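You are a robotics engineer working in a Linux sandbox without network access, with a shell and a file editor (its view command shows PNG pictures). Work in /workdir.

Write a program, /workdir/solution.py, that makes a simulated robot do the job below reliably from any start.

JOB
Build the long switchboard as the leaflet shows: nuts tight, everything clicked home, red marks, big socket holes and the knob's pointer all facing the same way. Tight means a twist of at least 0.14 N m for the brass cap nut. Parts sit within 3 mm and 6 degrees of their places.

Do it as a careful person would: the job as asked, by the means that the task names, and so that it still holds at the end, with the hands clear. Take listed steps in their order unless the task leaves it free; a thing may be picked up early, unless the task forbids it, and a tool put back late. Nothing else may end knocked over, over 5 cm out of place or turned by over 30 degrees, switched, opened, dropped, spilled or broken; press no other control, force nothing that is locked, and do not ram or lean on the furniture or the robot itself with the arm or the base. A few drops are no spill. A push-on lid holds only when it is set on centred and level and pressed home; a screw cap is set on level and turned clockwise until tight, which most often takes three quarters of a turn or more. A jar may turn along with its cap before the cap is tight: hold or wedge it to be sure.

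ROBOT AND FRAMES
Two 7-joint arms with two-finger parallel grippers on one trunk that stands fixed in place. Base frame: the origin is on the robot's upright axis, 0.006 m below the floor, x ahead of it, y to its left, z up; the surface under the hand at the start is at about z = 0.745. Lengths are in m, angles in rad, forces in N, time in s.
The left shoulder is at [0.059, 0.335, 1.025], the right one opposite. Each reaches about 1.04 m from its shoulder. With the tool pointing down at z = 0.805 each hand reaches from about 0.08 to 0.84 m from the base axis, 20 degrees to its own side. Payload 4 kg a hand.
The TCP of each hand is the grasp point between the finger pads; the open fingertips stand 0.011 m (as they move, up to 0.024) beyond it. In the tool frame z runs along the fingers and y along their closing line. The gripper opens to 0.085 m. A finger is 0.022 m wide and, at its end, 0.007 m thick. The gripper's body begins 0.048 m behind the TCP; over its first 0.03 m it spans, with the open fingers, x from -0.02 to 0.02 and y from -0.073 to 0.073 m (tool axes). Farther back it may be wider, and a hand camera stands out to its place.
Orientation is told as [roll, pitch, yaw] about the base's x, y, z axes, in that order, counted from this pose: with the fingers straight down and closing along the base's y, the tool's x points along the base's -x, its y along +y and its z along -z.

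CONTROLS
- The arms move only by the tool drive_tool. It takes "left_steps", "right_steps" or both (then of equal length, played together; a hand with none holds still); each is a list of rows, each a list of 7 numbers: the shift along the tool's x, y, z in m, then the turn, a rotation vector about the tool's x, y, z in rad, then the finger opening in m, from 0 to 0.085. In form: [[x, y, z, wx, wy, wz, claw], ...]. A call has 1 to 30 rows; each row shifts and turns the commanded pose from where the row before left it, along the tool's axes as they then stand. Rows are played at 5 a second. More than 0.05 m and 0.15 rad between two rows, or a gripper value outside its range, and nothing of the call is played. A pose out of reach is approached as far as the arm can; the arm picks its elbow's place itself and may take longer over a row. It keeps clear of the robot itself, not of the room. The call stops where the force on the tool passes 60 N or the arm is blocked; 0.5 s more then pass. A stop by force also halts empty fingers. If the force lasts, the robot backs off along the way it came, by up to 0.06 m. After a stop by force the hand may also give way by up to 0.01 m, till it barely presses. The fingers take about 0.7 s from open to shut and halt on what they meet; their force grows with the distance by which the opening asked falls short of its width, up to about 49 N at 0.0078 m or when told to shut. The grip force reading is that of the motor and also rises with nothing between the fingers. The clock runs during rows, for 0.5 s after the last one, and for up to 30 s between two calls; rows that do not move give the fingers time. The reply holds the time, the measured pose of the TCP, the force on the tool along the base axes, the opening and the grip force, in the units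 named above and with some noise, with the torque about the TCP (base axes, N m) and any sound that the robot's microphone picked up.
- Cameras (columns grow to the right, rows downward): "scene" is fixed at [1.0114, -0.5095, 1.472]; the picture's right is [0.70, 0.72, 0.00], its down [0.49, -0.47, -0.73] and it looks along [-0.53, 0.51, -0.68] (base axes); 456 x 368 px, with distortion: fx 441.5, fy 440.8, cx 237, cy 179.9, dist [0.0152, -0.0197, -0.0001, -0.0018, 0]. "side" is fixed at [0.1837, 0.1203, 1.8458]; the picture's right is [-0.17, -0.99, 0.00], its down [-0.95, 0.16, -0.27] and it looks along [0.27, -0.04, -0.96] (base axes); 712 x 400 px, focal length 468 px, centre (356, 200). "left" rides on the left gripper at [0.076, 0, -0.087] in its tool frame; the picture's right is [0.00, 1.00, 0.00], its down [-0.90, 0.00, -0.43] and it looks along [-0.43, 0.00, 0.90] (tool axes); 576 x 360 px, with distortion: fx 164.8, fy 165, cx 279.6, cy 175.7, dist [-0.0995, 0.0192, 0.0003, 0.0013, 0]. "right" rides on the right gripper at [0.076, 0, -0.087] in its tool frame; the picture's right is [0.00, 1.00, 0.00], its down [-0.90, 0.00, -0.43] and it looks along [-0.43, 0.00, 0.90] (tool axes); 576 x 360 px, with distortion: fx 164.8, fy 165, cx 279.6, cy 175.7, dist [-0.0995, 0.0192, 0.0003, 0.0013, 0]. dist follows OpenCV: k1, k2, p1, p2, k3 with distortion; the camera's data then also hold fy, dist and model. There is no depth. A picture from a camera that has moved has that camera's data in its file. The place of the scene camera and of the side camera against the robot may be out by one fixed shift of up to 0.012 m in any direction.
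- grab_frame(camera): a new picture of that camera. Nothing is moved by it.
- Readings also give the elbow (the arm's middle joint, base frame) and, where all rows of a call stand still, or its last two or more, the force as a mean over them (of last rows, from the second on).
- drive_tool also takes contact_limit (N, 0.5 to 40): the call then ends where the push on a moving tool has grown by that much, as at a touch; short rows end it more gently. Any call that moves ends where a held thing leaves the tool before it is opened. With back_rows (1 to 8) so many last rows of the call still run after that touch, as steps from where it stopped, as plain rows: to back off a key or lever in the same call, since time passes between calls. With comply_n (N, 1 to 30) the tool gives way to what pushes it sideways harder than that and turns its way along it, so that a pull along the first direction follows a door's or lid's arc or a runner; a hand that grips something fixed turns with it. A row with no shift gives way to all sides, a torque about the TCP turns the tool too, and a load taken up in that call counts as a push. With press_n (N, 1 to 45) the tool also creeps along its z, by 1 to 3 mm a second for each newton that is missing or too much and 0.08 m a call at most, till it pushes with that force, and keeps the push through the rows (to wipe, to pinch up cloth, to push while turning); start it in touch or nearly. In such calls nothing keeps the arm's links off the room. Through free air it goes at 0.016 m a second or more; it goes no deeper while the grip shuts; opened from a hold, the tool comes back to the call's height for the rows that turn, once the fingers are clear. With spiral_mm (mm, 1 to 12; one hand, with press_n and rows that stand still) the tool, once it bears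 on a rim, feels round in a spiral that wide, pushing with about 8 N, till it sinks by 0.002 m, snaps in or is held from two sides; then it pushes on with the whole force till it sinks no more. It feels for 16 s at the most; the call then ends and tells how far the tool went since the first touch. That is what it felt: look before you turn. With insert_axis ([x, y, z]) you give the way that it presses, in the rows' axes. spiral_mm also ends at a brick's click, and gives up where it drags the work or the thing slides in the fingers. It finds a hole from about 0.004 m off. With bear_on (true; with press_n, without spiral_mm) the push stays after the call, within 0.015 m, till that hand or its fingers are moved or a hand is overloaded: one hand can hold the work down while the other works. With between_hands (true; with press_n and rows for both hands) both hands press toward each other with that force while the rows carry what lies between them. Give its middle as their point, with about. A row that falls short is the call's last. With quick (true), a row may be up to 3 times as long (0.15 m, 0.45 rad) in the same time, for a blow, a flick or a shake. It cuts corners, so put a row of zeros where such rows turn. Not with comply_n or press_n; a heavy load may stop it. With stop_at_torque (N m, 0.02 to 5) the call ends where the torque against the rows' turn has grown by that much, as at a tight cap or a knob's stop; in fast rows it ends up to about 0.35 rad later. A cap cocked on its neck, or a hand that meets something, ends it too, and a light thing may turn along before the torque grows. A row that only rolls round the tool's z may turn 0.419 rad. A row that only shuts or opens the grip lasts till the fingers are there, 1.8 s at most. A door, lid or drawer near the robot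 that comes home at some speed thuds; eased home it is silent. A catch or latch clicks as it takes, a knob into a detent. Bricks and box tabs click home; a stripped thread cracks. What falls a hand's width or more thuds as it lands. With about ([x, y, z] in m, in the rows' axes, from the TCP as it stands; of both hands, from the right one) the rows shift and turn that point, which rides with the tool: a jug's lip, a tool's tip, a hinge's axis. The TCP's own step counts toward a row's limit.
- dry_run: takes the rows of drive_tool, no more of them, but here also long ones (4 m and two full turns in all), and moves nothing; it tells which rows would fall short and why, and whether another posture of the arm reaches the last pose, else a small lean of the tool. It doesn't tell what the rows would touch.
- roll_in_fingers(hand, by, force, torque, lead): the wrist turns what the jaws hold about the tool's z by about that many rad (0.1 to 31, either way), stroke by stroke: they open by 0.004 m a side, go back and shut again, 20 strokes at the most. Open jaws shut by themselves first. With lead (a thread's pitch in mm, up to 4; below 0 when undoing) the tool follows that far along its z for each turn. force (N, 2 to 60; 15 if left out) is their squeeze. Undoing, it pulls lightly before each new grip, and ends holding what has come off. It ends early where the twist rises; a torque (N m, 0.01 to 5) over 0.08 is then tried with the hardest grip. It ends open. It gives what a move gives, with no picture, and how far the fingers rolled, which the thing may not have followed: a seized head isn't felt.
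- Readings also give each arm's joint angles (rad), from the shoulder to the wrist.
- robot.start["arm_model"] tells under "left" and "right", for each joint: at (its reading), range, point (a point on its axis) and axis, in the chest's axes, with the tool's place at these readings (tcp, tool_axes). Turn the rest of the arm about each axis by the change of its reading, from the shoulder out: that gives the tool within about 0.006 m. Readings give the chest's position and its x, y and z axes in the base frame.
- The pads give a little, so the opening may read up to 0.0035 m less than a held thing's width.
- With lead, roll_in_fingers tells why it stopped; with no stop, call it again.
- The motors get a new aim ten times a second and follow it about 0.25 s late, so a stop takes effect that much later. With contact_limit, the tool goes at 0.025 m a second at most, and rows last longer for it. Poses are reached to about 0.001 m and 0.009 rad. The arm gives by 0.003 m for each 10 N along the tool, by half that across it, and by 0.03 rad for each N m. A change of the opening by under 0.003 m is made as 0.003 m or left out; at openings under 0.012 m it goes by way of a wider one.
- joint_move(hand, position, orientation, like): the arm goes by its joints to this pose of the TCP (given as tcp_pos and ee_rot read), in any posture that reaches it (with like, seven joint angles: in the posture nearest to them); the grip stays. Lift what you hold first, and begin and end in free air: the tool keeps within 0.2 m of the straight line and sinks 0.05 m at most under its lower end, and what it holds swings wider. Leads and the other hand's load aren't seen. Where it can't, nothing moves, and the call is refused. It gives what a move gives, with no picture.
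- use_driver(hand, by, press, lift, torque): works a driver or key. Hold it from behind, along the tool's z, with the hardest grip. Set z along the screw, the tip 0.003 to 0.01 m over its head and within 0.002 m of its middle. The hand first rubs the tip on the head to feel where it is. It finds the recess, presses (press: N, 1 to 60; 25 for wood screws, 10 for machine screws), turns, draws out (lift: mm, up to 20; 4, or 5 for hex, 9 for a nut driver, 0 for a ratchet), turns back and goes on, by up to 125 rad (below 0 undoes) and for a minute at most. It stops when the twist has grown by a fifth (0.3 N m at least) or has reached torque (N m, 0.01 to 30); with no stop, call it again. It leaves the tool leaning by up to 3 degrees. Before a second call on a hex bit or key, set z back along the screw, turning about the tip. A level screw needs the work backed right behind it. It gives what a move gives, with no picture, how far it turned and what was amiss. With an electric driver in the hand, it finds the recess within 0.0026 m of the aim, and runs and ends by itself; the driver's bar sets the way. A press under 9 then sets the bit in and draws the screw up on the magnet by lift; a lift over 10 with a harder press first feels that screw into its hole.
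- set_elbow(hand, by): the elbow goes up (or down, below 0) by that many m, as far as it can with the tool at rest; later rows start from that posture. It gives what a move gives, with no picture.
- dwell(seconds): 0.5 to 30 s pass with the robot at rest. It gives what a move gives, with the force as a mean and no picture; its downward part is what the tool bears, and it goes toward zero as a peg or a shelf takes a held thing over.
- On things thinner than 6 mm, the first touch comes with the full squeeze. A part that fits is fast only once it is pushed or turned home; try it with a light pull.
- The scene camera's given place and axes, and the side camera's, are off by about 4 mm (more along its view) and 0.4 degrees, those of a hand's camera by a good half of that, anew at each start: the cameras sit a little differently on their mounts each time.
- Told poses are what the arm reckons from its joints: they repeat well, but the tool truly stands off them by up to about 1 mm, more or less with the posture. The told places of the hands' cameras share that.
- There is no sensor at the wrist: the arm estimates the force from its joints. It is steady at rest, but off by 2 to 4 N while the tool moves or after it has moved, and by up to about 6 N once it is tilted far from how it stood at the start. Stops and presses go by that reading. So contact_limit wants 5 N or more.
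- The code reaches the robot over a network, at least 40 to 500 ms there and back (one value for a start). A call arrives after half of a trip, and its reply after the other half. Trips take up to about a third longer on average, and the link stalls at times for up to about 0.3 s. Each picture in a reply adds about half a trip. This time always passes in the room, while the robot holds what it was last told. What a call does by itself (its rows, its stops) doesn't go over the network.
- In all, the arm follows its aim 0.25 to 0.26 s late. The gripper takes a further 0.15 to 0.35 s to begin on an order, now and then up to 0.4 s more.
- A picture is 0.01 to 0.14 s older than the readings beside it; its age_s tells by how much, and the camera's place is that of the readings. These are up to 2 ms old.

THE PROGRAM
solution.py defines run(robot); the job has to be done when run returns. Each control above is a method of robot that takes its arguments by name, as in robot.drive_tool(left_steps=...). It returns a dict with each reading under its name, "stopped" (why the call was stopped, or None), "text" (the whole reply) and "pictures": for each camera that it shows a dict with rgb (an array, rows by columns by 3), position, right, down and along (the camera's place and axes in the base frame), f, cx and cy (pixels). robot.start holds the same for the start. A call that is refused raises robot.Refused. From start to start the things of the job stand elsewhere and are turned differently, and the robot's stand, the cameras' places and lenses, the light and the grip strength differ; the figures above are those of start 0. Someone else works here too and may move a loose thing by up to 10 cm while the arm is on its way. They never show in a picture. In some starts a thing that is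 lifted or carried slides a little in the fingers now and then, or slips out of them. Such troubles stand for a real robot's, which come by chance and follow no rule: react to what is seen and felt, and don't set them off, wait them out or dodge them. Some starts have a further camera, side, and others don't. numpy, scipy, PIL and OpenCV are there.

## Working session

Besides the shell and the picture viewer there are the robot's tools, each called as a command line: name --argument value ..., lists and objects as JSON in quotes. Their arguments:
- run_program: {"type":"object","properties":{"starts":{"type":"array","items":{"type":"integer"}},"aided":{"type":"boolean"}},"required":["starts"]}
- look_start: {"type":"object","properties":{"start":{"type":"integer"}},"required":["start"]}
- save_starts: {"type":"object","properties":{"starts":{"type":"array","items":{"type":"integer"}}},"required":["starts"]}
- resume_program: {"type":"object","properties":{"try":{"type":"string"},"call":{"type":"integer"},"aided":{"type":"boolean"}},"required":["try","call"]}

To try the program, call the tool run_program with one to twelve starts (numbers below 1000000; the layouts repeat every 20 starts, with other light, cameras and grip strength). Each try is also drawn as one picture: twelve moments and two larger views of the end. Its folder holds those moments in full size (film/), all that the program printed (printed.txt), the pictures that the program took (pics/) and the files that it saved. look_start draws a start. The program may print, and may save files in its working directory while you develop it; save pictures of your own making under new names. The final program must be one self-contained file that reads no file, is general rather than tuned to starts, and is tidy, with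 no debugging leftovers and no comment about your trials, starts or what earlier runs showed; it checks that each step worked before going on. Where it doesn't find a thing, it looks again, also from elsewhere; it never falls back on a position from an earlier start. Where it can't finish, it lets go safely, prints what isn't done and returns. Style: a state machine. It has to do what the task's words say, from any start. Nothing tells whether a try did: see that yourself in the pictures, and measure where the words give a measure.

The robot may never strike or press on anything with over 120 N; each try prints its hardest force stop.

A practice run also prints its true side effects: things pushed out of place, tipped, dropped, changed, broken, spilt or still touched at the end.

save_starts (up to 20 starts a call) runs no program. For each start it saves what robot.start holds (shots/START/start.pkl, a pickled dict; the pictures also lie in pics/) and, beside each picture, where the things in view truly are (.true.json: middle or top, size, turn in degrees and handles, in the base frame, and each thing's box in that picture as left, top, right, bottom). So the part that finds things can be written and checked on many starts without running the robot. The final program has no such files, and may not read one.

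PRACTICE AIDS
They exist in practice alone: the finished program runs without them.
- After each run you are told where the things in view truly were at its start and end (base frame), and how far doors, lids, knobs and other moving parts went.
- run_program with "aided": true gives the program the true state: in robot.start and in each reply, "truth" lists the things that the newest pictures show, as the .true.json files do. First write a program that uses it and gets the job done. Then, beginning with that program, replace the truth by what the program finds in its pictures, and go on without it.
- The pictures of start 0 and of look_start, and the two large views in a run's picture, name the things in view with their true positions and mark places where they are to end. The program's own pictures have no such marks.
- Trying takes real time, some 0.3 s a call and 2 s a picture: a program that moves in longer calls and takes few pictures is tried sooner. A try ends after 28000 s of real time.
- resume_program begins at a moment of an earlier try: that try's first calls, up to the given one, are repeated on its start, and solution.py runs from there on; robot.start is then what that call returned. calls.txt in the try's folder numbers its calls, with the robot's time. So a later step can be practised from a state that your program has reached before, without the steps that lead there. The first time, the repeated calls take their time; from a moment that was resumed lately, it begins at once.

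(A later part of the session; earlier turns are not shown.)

View /tmp/a.png

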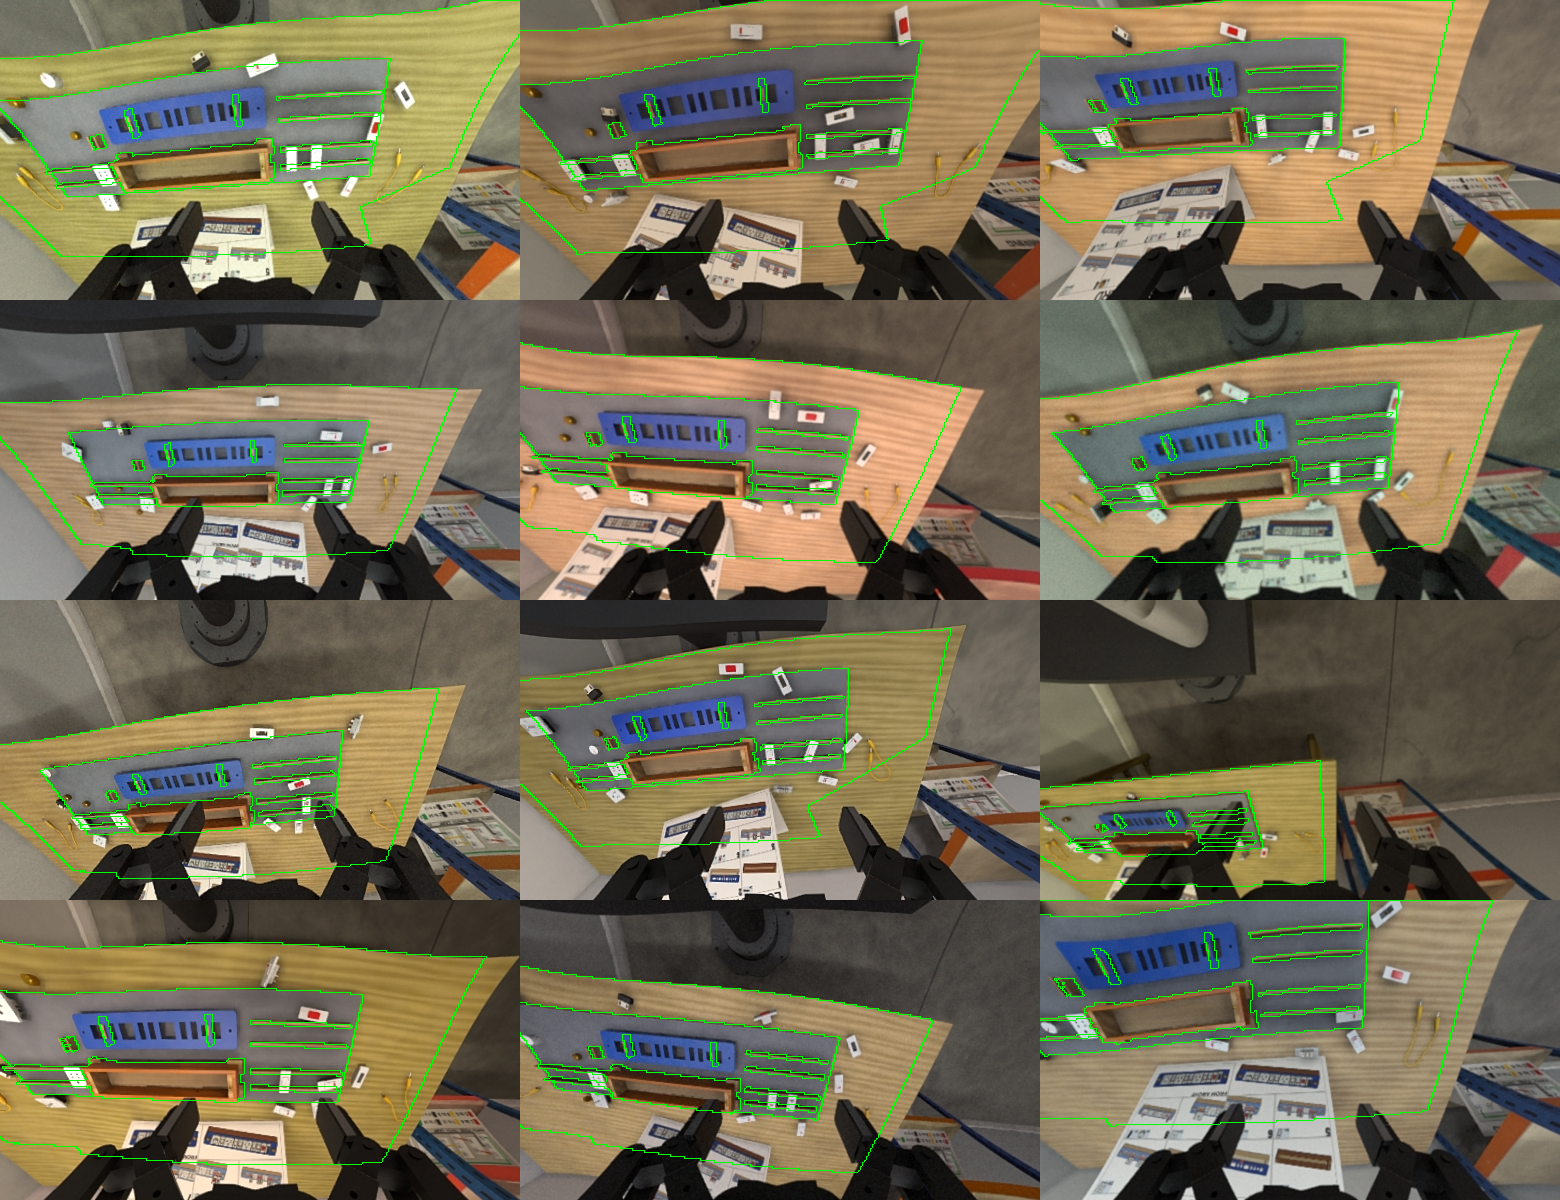

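```bash
cd /workdir; ls; ls src dev; wc -l src/*.py dev/*.py
```

```text
dev
pics
runs
shots
solution.py
src
start0
dev:
cal.pkl
calib.py
data.py
e1.py
e2.py
e3.py
e4.py
e5.py
e6.py
e7.py
e8.py
e9.py
lg.sh
show.py
truth.py
x2.py
xlib.py

src:
00_head.py
05_hand_shape.py
10_camera.py
15_edges.py
20_arms.py
30_board.py
35_shapes.py
40_bench.py
   78 src/00_head.py
   34 src/05_hand_shape.py
   93 src/10_camera.py
  121 src/15_edges.py
  160 src/20_arms.py
   75 src/30_board.py
   91 src/35_shapes.py
  130 src/40_bench.py
   38 dev/calib.py
   62 dev/data.py
   18 dev/e1.py
   38 dev/e2.py
   37 dev/e3.py
   30 dev/e4.py
   41 dev/e5.py
   22 dev/e6.py
   34 dev/e7.py
   16 dev/e8.py
   21 dev/e9.py
    8 dev/show.py
   15 dev/truth.py
   42 dev/x2.py
  120 dev/xlib.py
 1324 total
```

```bash
cd /workdir; cat src/00_head.py src/05_hand_shape.py src/10_camera.py src/15_edges.py
```

```text
"""Builds the long switchboard with two arms and their hand cameras."""
from dataclasses import dataclass, field
from enum import Enum, auto
from functools import cached_property

import cv2
import numpy as np
from scipy import ndimage
from scipy.spatial.transform import Rotation

cv2.setNumThreads(1)

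MM = 0.001
HANDS = ("left", "right")
X, Y, Z = np.eye(3)


# ---------------------------------------------------------------------------
# Geometry
# ---------------------------------------------------------------------------

def turn(vector):
    """Rotation matrix (or matrices) of a rotation vector in rad."""
    return Rotation.from_rotvec(vector).as_matrix()


def spin(axis, degrees):
    """Rotation matrix about a unit axis."""
    return turn(np.asarray(axis) * np.radians(degrees))


def turn_vector(matrix):
    return Rotation.from_matrix(matrix).as_rotvec()


def unit(vector):
    vector = np.asarray(vector)
    return vector / np.maximum(np.linalg.norm(vector, axis=-1, keepdims=True), 1e-12)


def degrees_between(a, b):
    return float(np.degrees(np.arccos(np.clip(unit(a) @ unit(b), -1, 1))))


class Pose:
    """A rigid placement: origin p and axes R (columns)."""

    def __init__(self, p=(0, 0, 0), R=None):
        self.p = np.array(p, float)
        self.R = np.eye(3) if R is None else np.array(R, float)

    def __matmul__(self, other):
        return Pose(self.p + self.R @ other.p, self.R @ other.R)

    def __call__(self, points):
        return np.asarray(points) @ self.R.T + self.p

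    @property
    def inverse(self):
        return Pose(-self.R.T @ self.p, self.R.T)

    @property
    def tilt(self):
        return degrees_between(self.R[:, 2], Z)

    def shifted(self, by):
        return Pose(self.p + by, self.R)

    def nudged(self, step):
        """Shifted by step[:3] and turned by step[3:6], both in the outer frame."""
        return Pose(self.p + step[:3], turn(step[3:6]) @ self.R)

    def gap(self, other):
        """Distance in m and angle in degrees to another pose."""
        return (float(np.linalg.norm(self.p - other.p)),
                float(np.degrees(np.linalg.norm(turn_vector(self.R.T @ other.R)))))


# ---------------------------------------------------------------------------
# The shape of a hand, in the tool frame
# ---------------------------------------------------------------------------

WIDE_OPEN = 0.085
TOOL_DOWN = np.diag([-1.0, 1.0, -1.0])
CAMERA_ON_TOOL = np.array([0.076, 0.0, -0.087])


def fingertip(opening):
    """How far the fingertips stand beyond the TCP; they swing forward as they close."""
    return float(np.sqrt(0.0571 ** 2 - (opening / 2 - 0.005) ** 2) - 0.0322)


def finger_sections(opening):
    """One finger as a chain of cross-sections: (half width in x, inner y, outer y, z) in mm."""
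    half, tip = opening / 2 / MM, fingertip(opening) / MM
    return [(7, half, half + 7, tip), (11, half, half + 7, tip - 4),
            (11, half, half + 12, tip - 7), (11, half, half + 12, tip - 38),
            (19, half, half + 32, tip - 45), (20, 0, 73, -80)]


def section_corners(half_x, inner, outer, z):
    return np.array([[-half_x, inner, z], [half_x, inner, z], [half_x, outer, z], [-half_x, outer, z]]) * MM


def hand_pieces(opening):
    """The corners of the convex pieces of the hand that its own camera can see."""
    rings = [section_corners(*section) for section in finger_sections(opening)]
    finger = [np.vstack(pair) for pair in zip(rings, rings[1:])]
    palm = np.vstack([section_corners(18, -18, 18, -46), section_corners(26, -45, 45, -80)])
    return finger + [piece * [1, -1, 1] for piece in finger] + [palm]


# ---------------------------------------------------------------------------
# Cameras
# ---------------------------------------------------------------------------

def told_camera_pose(picture):
    u, _, vt = np.linalg.svd(np.column_stack([picture[k] for k in ("right", "down", "along")]))
    return Pose(picture["position"], u @ vt)


def sample(image, pixels):
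    """Bilinear look-up of an image at pixels of shape (a, b, 2)."""
    return cv2.remap(image, np.ascontiguousarray(pixels, np.float32), None, cv2.INTER_LINEAR,
                     borderMode=cv2.BORDER_REPLICATE)


class Camera:
    """A hand camera: its lens, where it is said to sit on the tool, and where it is found to sit."""

    def __init__(self, picture, tool):
        self.focal = np.array([picture["f"], picture.get("fy", picture["f"])], np.float32)
        self.centre = np.array([picture["cx"], picture["cy"]], np.float32) - 0.5
        self.dist = [float(k) for k in picture.get("dist", np.zeros(5))]
        self.shape = picture["rgb"].shape[:2]
        self.told_mount = tool.inverse @ told_camera_pose(picture)
        self.mount = self.told_mount
        self.greys = []

    def pixels(self, points):
        """Pixels of points that are given in the camera's own frame."""
        k1, k2, p1, p2, k3 = self.dist
        depth = np.maximum(points[..., 2], 0.01)
        x, y = np.clip(points[..., 0] / depth, -4, 4), np.clip(points[..., 1] / depth, -4, 4)
        r2 = x * x + y * y
        common = 1 + r2 * (k1 + r2 * (k2 + r2 * k3)) + 2 * p1 * y + 2 * p2 * x
        return np.stack([(x * common + p2 * r2) * self.focal[0] + self.centre[0],
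                         (y * common + p1 * r2) * self.focal[1] + self.centre[1]], -1)

    def rays(self, pixels):
        """Unit rays through pixels, in the camera's own frame."""
        seen = ((np.asarray(pixels, float) - self.centre) / self.focal).reshape(-1, 1, 2)
        flat = cv2.undistortPointsIter(seen, np.eye(3), np.array(self.dist), None, None,
                                       (cv2.TERM_CRITERIA_COUNT, 20, 0))[:, 0]
        return unit(np.column_stack([flat, np.ones(len(flat))]))

    @cached_property
    def ray_grid(self):
        """The rays through every second pixel."""
        pixels = np.dstack(np.meshgrid(*(np.arange(0.5, n, 2) for n in self.shape[::-1])))
        return self.rays(pixels).reshape(*pixels.shape[:2], 3)


class View:
    """One picture of a hand camera, with the tool's pose and opening when it was taken."""

    def __init__(self, camera, picture, opening):
        self.camera = camera
        self.rgb = np.ascontiguousarray(picture["rgb"])
        self.tool = told_camera_pose(picture) @ camera.told_mount.inverse
        self.opening = opening
        self.evidence = None

    @property
    def eye(self):
        return self.tool @ self.camera.mount

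    def project(self, points):
        return self.camera.pixels(self.eye.inverse(points))

    def on_level(self, pixels, height):
        """Where the rays through pixels meet the level plane at this height."""
        eye = self.eye
        rays = self.camera.rays(pixels) @ eye.R.T
        return eye.p + rays * ((height - eye.p[2]) / np.minimum(rays[:, 2:], -0.02))

    def unmasked(self, margin):
        """1 where the picture shows the room and not the hand itself."""
        mask = np.zeros(self.camera.shape, np.uint8)
        mask[2:-2, 2:-2] = 1
        for piece in hand_pieces(self.opening):
            piece = ((piece[:, None] + piece) / 2).reshape(-1, 3)
            corners = self.camera.pixels(self.camera.mount.inverse(piece))
            cv2.fillConvexPoly(mask, cv2.convexHull(np.round(corners).astype(np.int32)), 0)
        return cv2.erode(mask, np.ones((2 * margin + 1,) * 2, np.uint8))

    @cached_property
    def clear(self):
        return self.unmasked(6)

    def shows(self, pixels):
        """Which of these pixels (n, 2) lie in the picture and off the hand."""
        return sample(self.clear, np.reshape(pixels, (-1, 1, 2)))[:, 0] > 0


# ---------------------------------------------------------------------------
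# Fitting known outlines to pictures
# ---------------------------------------------------------------------------

BLUE = np.array([-0.6, -0.1, 0.9], np.float32)
ORANGE = np.array([0.9, 0.1, -0.5], np.float32)
BRIGHT = np.array([0.15, 0.45, 0.4], np.float32)


@dataclass
class Outline:
    """Points along the edges of a flat face, across which one colour mix falls off."""
    points: np.ndarray
    outward: np.ndarray
    facing: np.ndarray
    wall: np.ndarray

    def __add__(self, other):
        return Outline(*(np.concatenate([a, b]) for a, b in zip(vars(self).values(), vars(other).values())))

    def where(self, keep):
        return Outline(*(a[keep] for a in vars(self).values()))


def level_outline(points, outward, wall, hole):
    """Outline of an upward face (mm); wall is how far the face's side drops at the edge."""
    count = len(points)
    return Outline(np.array(points) * MM, np.array(outward) * (-1.0 if hole else 1.0),
                   np.tile(Z, (count, 1)), np.full(count, wall * MM))


def rectangle_outline(centre, size, wall=0.0, hole=False, corner=1.5, pitch=2.0):
    points, outward = [], []
    for out, along, across, length in ((X, Y, *size), (Y, X, *size[::-1])):
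        end = length / 2 - corner
        for t in np.linspace(-end, end, int(2 * end / pitch) + 2):
            for side in (out, -out):
                points.append(centre + side * across / 2 + along * t)
                outward.append(side)
    return level_outline(points, outward, wall, hole)


def ring(count):
    angles = np.arange(count) * 2 * np.pi / count
    return np.column_stack([np.cos(angles), np.sin(angles), np.zeros(count)])


def circle_outline(centre, diameter, wall=0.0, hole=False):
    outward = ring(max(12, int(2 * diameter)))
    return level_outline(centre + outward * diameter / 2, outward, wall, hole)


@dataclass
class Sight:
    """An outline in one view; place maps the unknowns to its (maybe scaled) pose in the camera's frame."""
    view: View
    outline: Outline
    colour: np.ndarray
    place: callable
    contrast: float = 6.0

    def match(self, unknowns, reach):
        """Model points, the pixels where their edge is found, the edge normals, and how many were sought."""
        pose, outline, camera = self.place(unknowns), self.outline, self.view.camera
        points, outward, facing = pose(outline.points), outline.outward @ pose.R.T, outline.facing @ pose.R.T
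        pixels = camera.pixels(points)
        along = unit(camera.pixels(points + np.cross(facing, outward) * 1e-4) - pixels)
        normal = along[:, ::-1] * [1, -1]
        normal *= np.sign(np.sum(normal * (camera.pixels(points + outward * 1e-4) - pixels), 1))[:, None]
        wall = np.sum(normal * (camera.pixels(points - facing * outline.wall[:, None]) - pixels), 1)
        blurred_with_wall = (wall > 0.5) & (wall < 2.5) & (reach < 3)
        keep = (self.view.shows(pixels) & (np.sum(unit(points) * facing, 1) < -0.35)
                & (unit(points)[:, 2] > 0.55) & ~blurred_with_wall)
        pixels, normal = pixels[keep], normal[keep]
        if not keep.any():
            return outline.points[keep], pixels, normal, 0
        steps = np.arange(-reach - 1, reach + 1.01, 0.5)
        profile = sample(self.view.rgb, pixels[:, None] + normal[:, None] * steps[:, None]) @ self.colour
        fall = (profile[:, :-3] - profile[:, 3:]) / 1.5
        middle = (steps[:-3] + steps[3:]) / 2
        best = np.argmax(fall[:, 1:-1] / (1 + 0.5 * (middle[1:-1] / reach) ** 2), 1) + 1
        before, peak, after = (fall[np.arange(len(best)), best + i] for i in (-1, 0, 1))
        offset = middle[best] + 0.25 * (after - before) / np.maximum(2 * peak - before - after, 1e-6)
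        found = (peak > self.contrast) & (peak >= before) & (peak >= after)
        return (outline.points[keep][found], (pixels + normal * offset[:, None])[found], normal[found],
                int(keep.sum()))


@dataclass
class Fit:
    unknowns: np.ndarray
    matched: int
    share: float
    error: float


def fit_outlines(sights, spread, reaches=(4, 4, 2, 1.5, 1.5)):
    """Robust least squares of the edge distances; spread is the prior deviation of each unknown."""
    spread = np.array(spread, float)
    scaled = np.zeros(len(spread))
    for reach in reaches:
        matches = [sight.match(scaled * spread, reach) for sight in sights]

        def distances(values):
            return np.concatenate([
                np.sum((sight.view.camera.pixels(sight.place(values * spread)(points)) - found) * normal, 1)
                for sight, (points, found, normal, _) in zip(sights, matches)])

        miss = distances(scaled)
        slope = np.column_stack([(distances(scaled + 0.01 * e) - miss) / 0.01 for e in np.eye(len(spread))])
        step = np.zeros(len(spread))
        for width in reach * np.array([1, 0.5, 0.3, 0.2]):
            weighted = slope.T / (1 + ((miss + slope @ step) / width) ** 2) / 0.5 ** 2
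            step = -np.linalg.solve(weighted @ slope + np.eye(len(spread)), weighted @ miss + scaled)
        scaled += step
    miss = np.abs(miss + slope @ step)
    close = miss[miss < 0.6]
    return Fit(scaled * spread, len(close), len(close) / max(1, sum(m[3] for m in matches)),
               float(np.sqrt(np.mean(close ** 2))) if len(close) else np.inf)
```

```bash
cd /workdir; cat src/20_arms.py src/30_board.py
```

```text
# ---------------------------------------------------------------------------
# The arms
# ---------------------------------------------------------------------------

AIM_TOLERANCE = (1.5 * MM, 1.0)


class Setback(Exception):
    """A step did not work; the message says how."""


def lean_of(R):
    """The level rotation vector that swings a tool from straight down to these axes."""
    axis = np.cross(-Z, R[..., 2])
    return unit(axis) * np.arctan2(np.linalg.norm(axis, axis=-1), -R[..., 2, 2])[..., None]


def heading_of(R):
    """The tool's turn about the upright once its lean is taken out."""
    upright = turn(-lean_of(R)) @ R
    return np.arctan2(-upright[..., 0, 1], upright[..., 1, 1])


def wrapped(angle):
    return (angle + np.pi) % (2 * np.pi) - np.pi


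def pointing_down(degrees, pitch=0.0):
    """Tool axes with this heading, pitched about the fingers' closing line."""
    return spin(Z, degrees) @ TOOL_DOWN @ spin(Y, pitch)


class Arm:
    """One arm: its readings, its camera and its moves."""

    def __init__(self, rig, name):
        self.rig, self.name = rig, name
        self.side = 1 if name == "left" else -1
        model = rig.readings["arm_model"][name]
        shoulder, elbow, wrist = np.array(model["point"])[1::2]
        self.shoulder = shoulder + rig.readings["chest position"]
        self.upper, self.fore, self.hand = np.linalg.norm(
            np.diff([shoulder, elbow, wrist, model["tcp"]], axis=0), axis=1)
        self.camera = Camera(rig.readings["pictures"][name], self.pose)
        self.opening = WIDE_OPEN
        self.aim = self.pose

    def reading(self, key):
        return np.array(self.rig.readings[f"{self.name}_{key}"])

    @property
    def pose(self):
        return Pose(self.reading("tcp_pos"), Rotation.from_euler("xyz", self.reading("ee_rot")).as_matrix() @ TOOL_DOWN)

    @property
    def width(self):
        return float(np.clip(self.reading("grip_width"), 0, WIDE_OPEN))

    def to_wrist(self, p, R):
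        return p - self.hand * R[..., 2] - self.shoulder

    def winding(self, p, R):
        """The heading at which the last joint stands mid-range, and how far this pose is from it."""
        reach = self.to_wrist(p, R)
        middle = np.arctan2(reach[..., 1], reach[..., 0]) + np.pi
        return middle, wrapped(heading_of(R) - middle)

    def rows(self, stops, stride=0.045, swing=0.14):
        """Rows through these poses that turn the way round which the last joint allows."""
        last = self.aim
        middle, wound = self.winding(last.p, last.R)
        joint = -self.side * self.reading("joint angles")[6]
        heading = middle + joint + wrapped(wound - joint)
        rows = []
        for stop in stops:
            start = np.r_[last.p, lean_of(last.R), heading]
            heading = sum(self.winding(stop.p, stop.R))
            way = np.r_[stop.p, lean_of(stop.R), heading] - start
            count = int(max(np.linalg.norm(way[:3]) / stride, (np.linalg.norm(way[3:6]) + abs(way[6])) / swing)) + 1
            for at in start + way * np.arange(1, count + 1)[:, None] / count:
                pose = Pose(at[:3], turn(at[3:6]) @ turn(Z * at[6]) @ TOOL_DOWN)
                step, last = last.inverse @ pose, pose
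                rows.append([*map(float, step.p), *map(float, turn_vector(step.R)), self.opening])
        return rows

    def rest(self, count):
        return [[0.0] * 6 + [self.opening]] * count

    def follow(self, rows):
        """Keep track of the commanded pose, which the next rows start from, with the readings as a check."""
        for row in rows:
            self.aim = self.aim @ Pose(row[:3], turn(row[3:6]))
        pose = self.pose
        astray = self.rig.readings["stopped"] or np.greater(pose.gap(self.aim), AIM_TOLERANCE).any()
        trust = 1.0 if astray else 0.3 if np.any(rows, 0)[:6].any() else 0.0
        self.aim = self.aim.nudged(trust * np.r_[pose.p - self.aim.p, turn_vector(pose.R @ self.aim.R.T)])

    def drive(self, rows, **options):
        return self.rig.drive({self: rows}, **options)

    def go(self, *stops, quick=False):
        self.rig.go({self: stops}, quick)

    def feel(self, goal, limit=7.0):
        """Creep toward a pose; tells whether something stopped the tool."""
        return bool(self.drive(self.rows([goal], stride=0.004, swing=0.03), contact_limit=limit)["stopped"])

    def grip(self, opening):
        self.opening = float(np.clip(opening, 0, WIDE_OPEN))
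        self.drive(self.rest(3))

    def look(self):
        picture = self.rig.robot.grab_frame(camera=self.name)["pictures"][self.name]
        return View(self.camera, picture, self.width)


class Rig:
    """The robot with its two arms and its newest readings."""

    def __init__(self, robot):
        self.robot = robot
        self.readings = robot.start
        self.arms = [Arm(self, name) for name in HANDS]

    def call(self, control, **arguments):
        try:
            self.readings = getattr(self.robot, control)(**arguments)
        except self.robot.Refused as refusal:
            raise Setback(f"{control} was refused: {refusal}") from None
        return self.readings

    def drive(self, rows, **options):
        """Play rows for one arm or both, in as many calls as it takes."""
        count = max(map(len, rows.values()))
        for first in range(0, count, 30):
            batch = {arm: (own + arm.rest(count - len(own)))[first:first + 30] for arm, own in rows.items()}
            self.call("drive_tool", **{f"{arm.name}_steps": own for arm, own in batch.items()}, **options)
            for arm, own in batch.items():
                arm.follow(own)
            if self.readings["stopped"]:
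                break
        return self.readings

    def go(self, routes, quick=False):
        """Move through free air along a list of poses for each arm, and make sure that they got there."""
        pace = dict(stride=0.08, swing=0.26) if quick else {}
        for _ in range(3):
            rows = {arm: arm.rows(stops, **pace) + arm.rest(1) for arm, stops in routes.items()}
            stopped = self.drive(rows, quick=quick)["stopped"]
            if stopped and "left the tool" not in stopped:
                raise Setback(f"a move was {stopped}")
            gaps = {arm: np.divide(arm.pose.gap(stops[-1]), AIM_TOLERANCE).max() for arm, stops in routes.items()}
            routes = {arm: stops[-1:] for arm, stops in routes.items() if gaps[arm] > 1}
            if not routes:
                return
            if max(gaps.values()) > 40:
                break
        raise Setback("a pose was out of reach")


# ---------------------------------------------------------------------------
# The plate and the box: x runs to the robot's right, y away from it; sizes in mm before scaling
# ---------------------------------------------------------------------------

PLATE_SIZE = (354, 76.6)
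PLATE_THICKNESS = 3
STUD_X = 163
SLOTS = [("holder", -135), ("lamp", -112.5), ("switch", -90), ("switch", -67.5), ("socket", -33.75),
         ("switch", 0), ("switch", 22.5), ("socket", 56.25), ("switch", 90), ("fan", 123.75)]
CUTOUT_SIZE = dict(holder=(16.4, 32.4), lamp=(15, 21.8), switch=(12, 34.5), socket=(31.6, 34.6), fan=(36.5, 29.7))

PLATE_RIM = rectangle_outline(np.zeros(3), PLATE_SIZE, PLATE_THICKNESS, corner=8, pitch=4)
CUTOUTS = [rectangle_outline(X * x, CUTOUT_SIZE[kind], PLATE_THICKNESS, True, pitch=3) for kind, x in SLOTS]
STUD_HOLES = [circle_outline(X * STUD_X * side, 5.1, PLATE_THICKNESS, True) for side in (-1, 1)]
PLATE_EDGES = sum(CUTOUTS + STUD_HOLES, PLATE_RIM)

BOX_EDGES = rectangle_outline(np.zeros(3), (351, 73.6), 46, pitch=4) + rectangle_outline(
    np.zeros(3), (314.6, 58), 30, True, pitch=4)


def scaled(pose, scale):
    """A pose that also scales what it places."""
    return Pose(pose.p, pose.R * scale)


def spot_plate(view, height):
    """A rough pose of the plate from its blue patch, or None."""
    rgb = view.rgb.astype(np.float32)
    blue = (rgb[..., 2] > 1.7 * rgb[..., 0] + 8) & (rgb[..., 2] > 1.3 * rgb[..., 1]) & (view.clear > 0)
    patches = cv2.findContours(cv2.morphologyEx(blue.astype(np.uint8), cv2.MORPH_CLOSE, np.ones((3, 3))),
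                               cv2.RETR_EXTERNAL, cv2.CHAIN_APPROX_NONE)[0]
    for patch in sorted(patches, key=cv2.contourArea, reverse=True)[:4]:
        points = view.on_level(patch[:, 0], height)[:, :2].astype(np.float32)
        corners = cv2.boxPoints(cv2.minAreaRect(points))
        short, long = sorted(np.diff(corners[:3], axis=0), key=np.linalg.norm)
        if np.allclose(np.linalg.norm([long, short], axis=1) / MM / PLATE_SIZE, 1, atol=0.17):
            along = unit([*long, 0]) * -np.sign(long[1])
            return Pose([*corners.mean(0), height], np.column_stack([along, np.cross(Z, along), Z]))
    return None


def seeing(views, pose, outline, share=0.2):
    return [view for view in views if view.shows(view.project(pose(outline.points))).mean() > share]


def calibrate(views, plate, scale, outline, reaches):
    """Fit the plate's pose, the kit's scale and the cameras' seats on the hands to many views."""
    cameras = list(dict.fromkeys(view.camera for view in views))

    def place(view):
        first = 7 + 6 * cameras.index(view.camera)
        return lambda x: ((view.tool @ view.camera.mount.nudged(x[first:first + 6])).inverse
                          @ scaled(plate.nudged(x), scale + x[6]))

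    sights = [Sight(view, outline, BLUE, place(view)) for view in seeing(views, plate, outline)]
    fit = fit_outlines(sights, [0.01] * 3 + [0.001, 0.001, 0.02, 0.03] + ([0.003] * 3 + [0.005] * 3) * len(cameras),
                       reaches)
    for camera, step in zip(cameras, fit.unknowns[7:].reshape(-1, 6)):
        camera.mount = camera.mount.nudged(step)
    for view in views:
        vars(view).pop("clear", None)
    return plate.nudged(fit.unknowns), scale + fit.unknowns[6], fit


def refit(views, pose, scale, edges, spread, reaches=(4, 3, 2, 1.5)):
    """A pose fitted anew to pairs of an outline and its colour, with the fit's quality."""
    def place(view):
        to_camera = view.eye.inverse
        return lambda x: to_camera @ scaled(pose.nudged(x), scale)

    fit = fit_outlines([Sight(view, outline, colour, place(view)) for view in views for outline, colour in edges],
                       spread, reaches)
    return pose.nudged(fit.unknowns), fit
```

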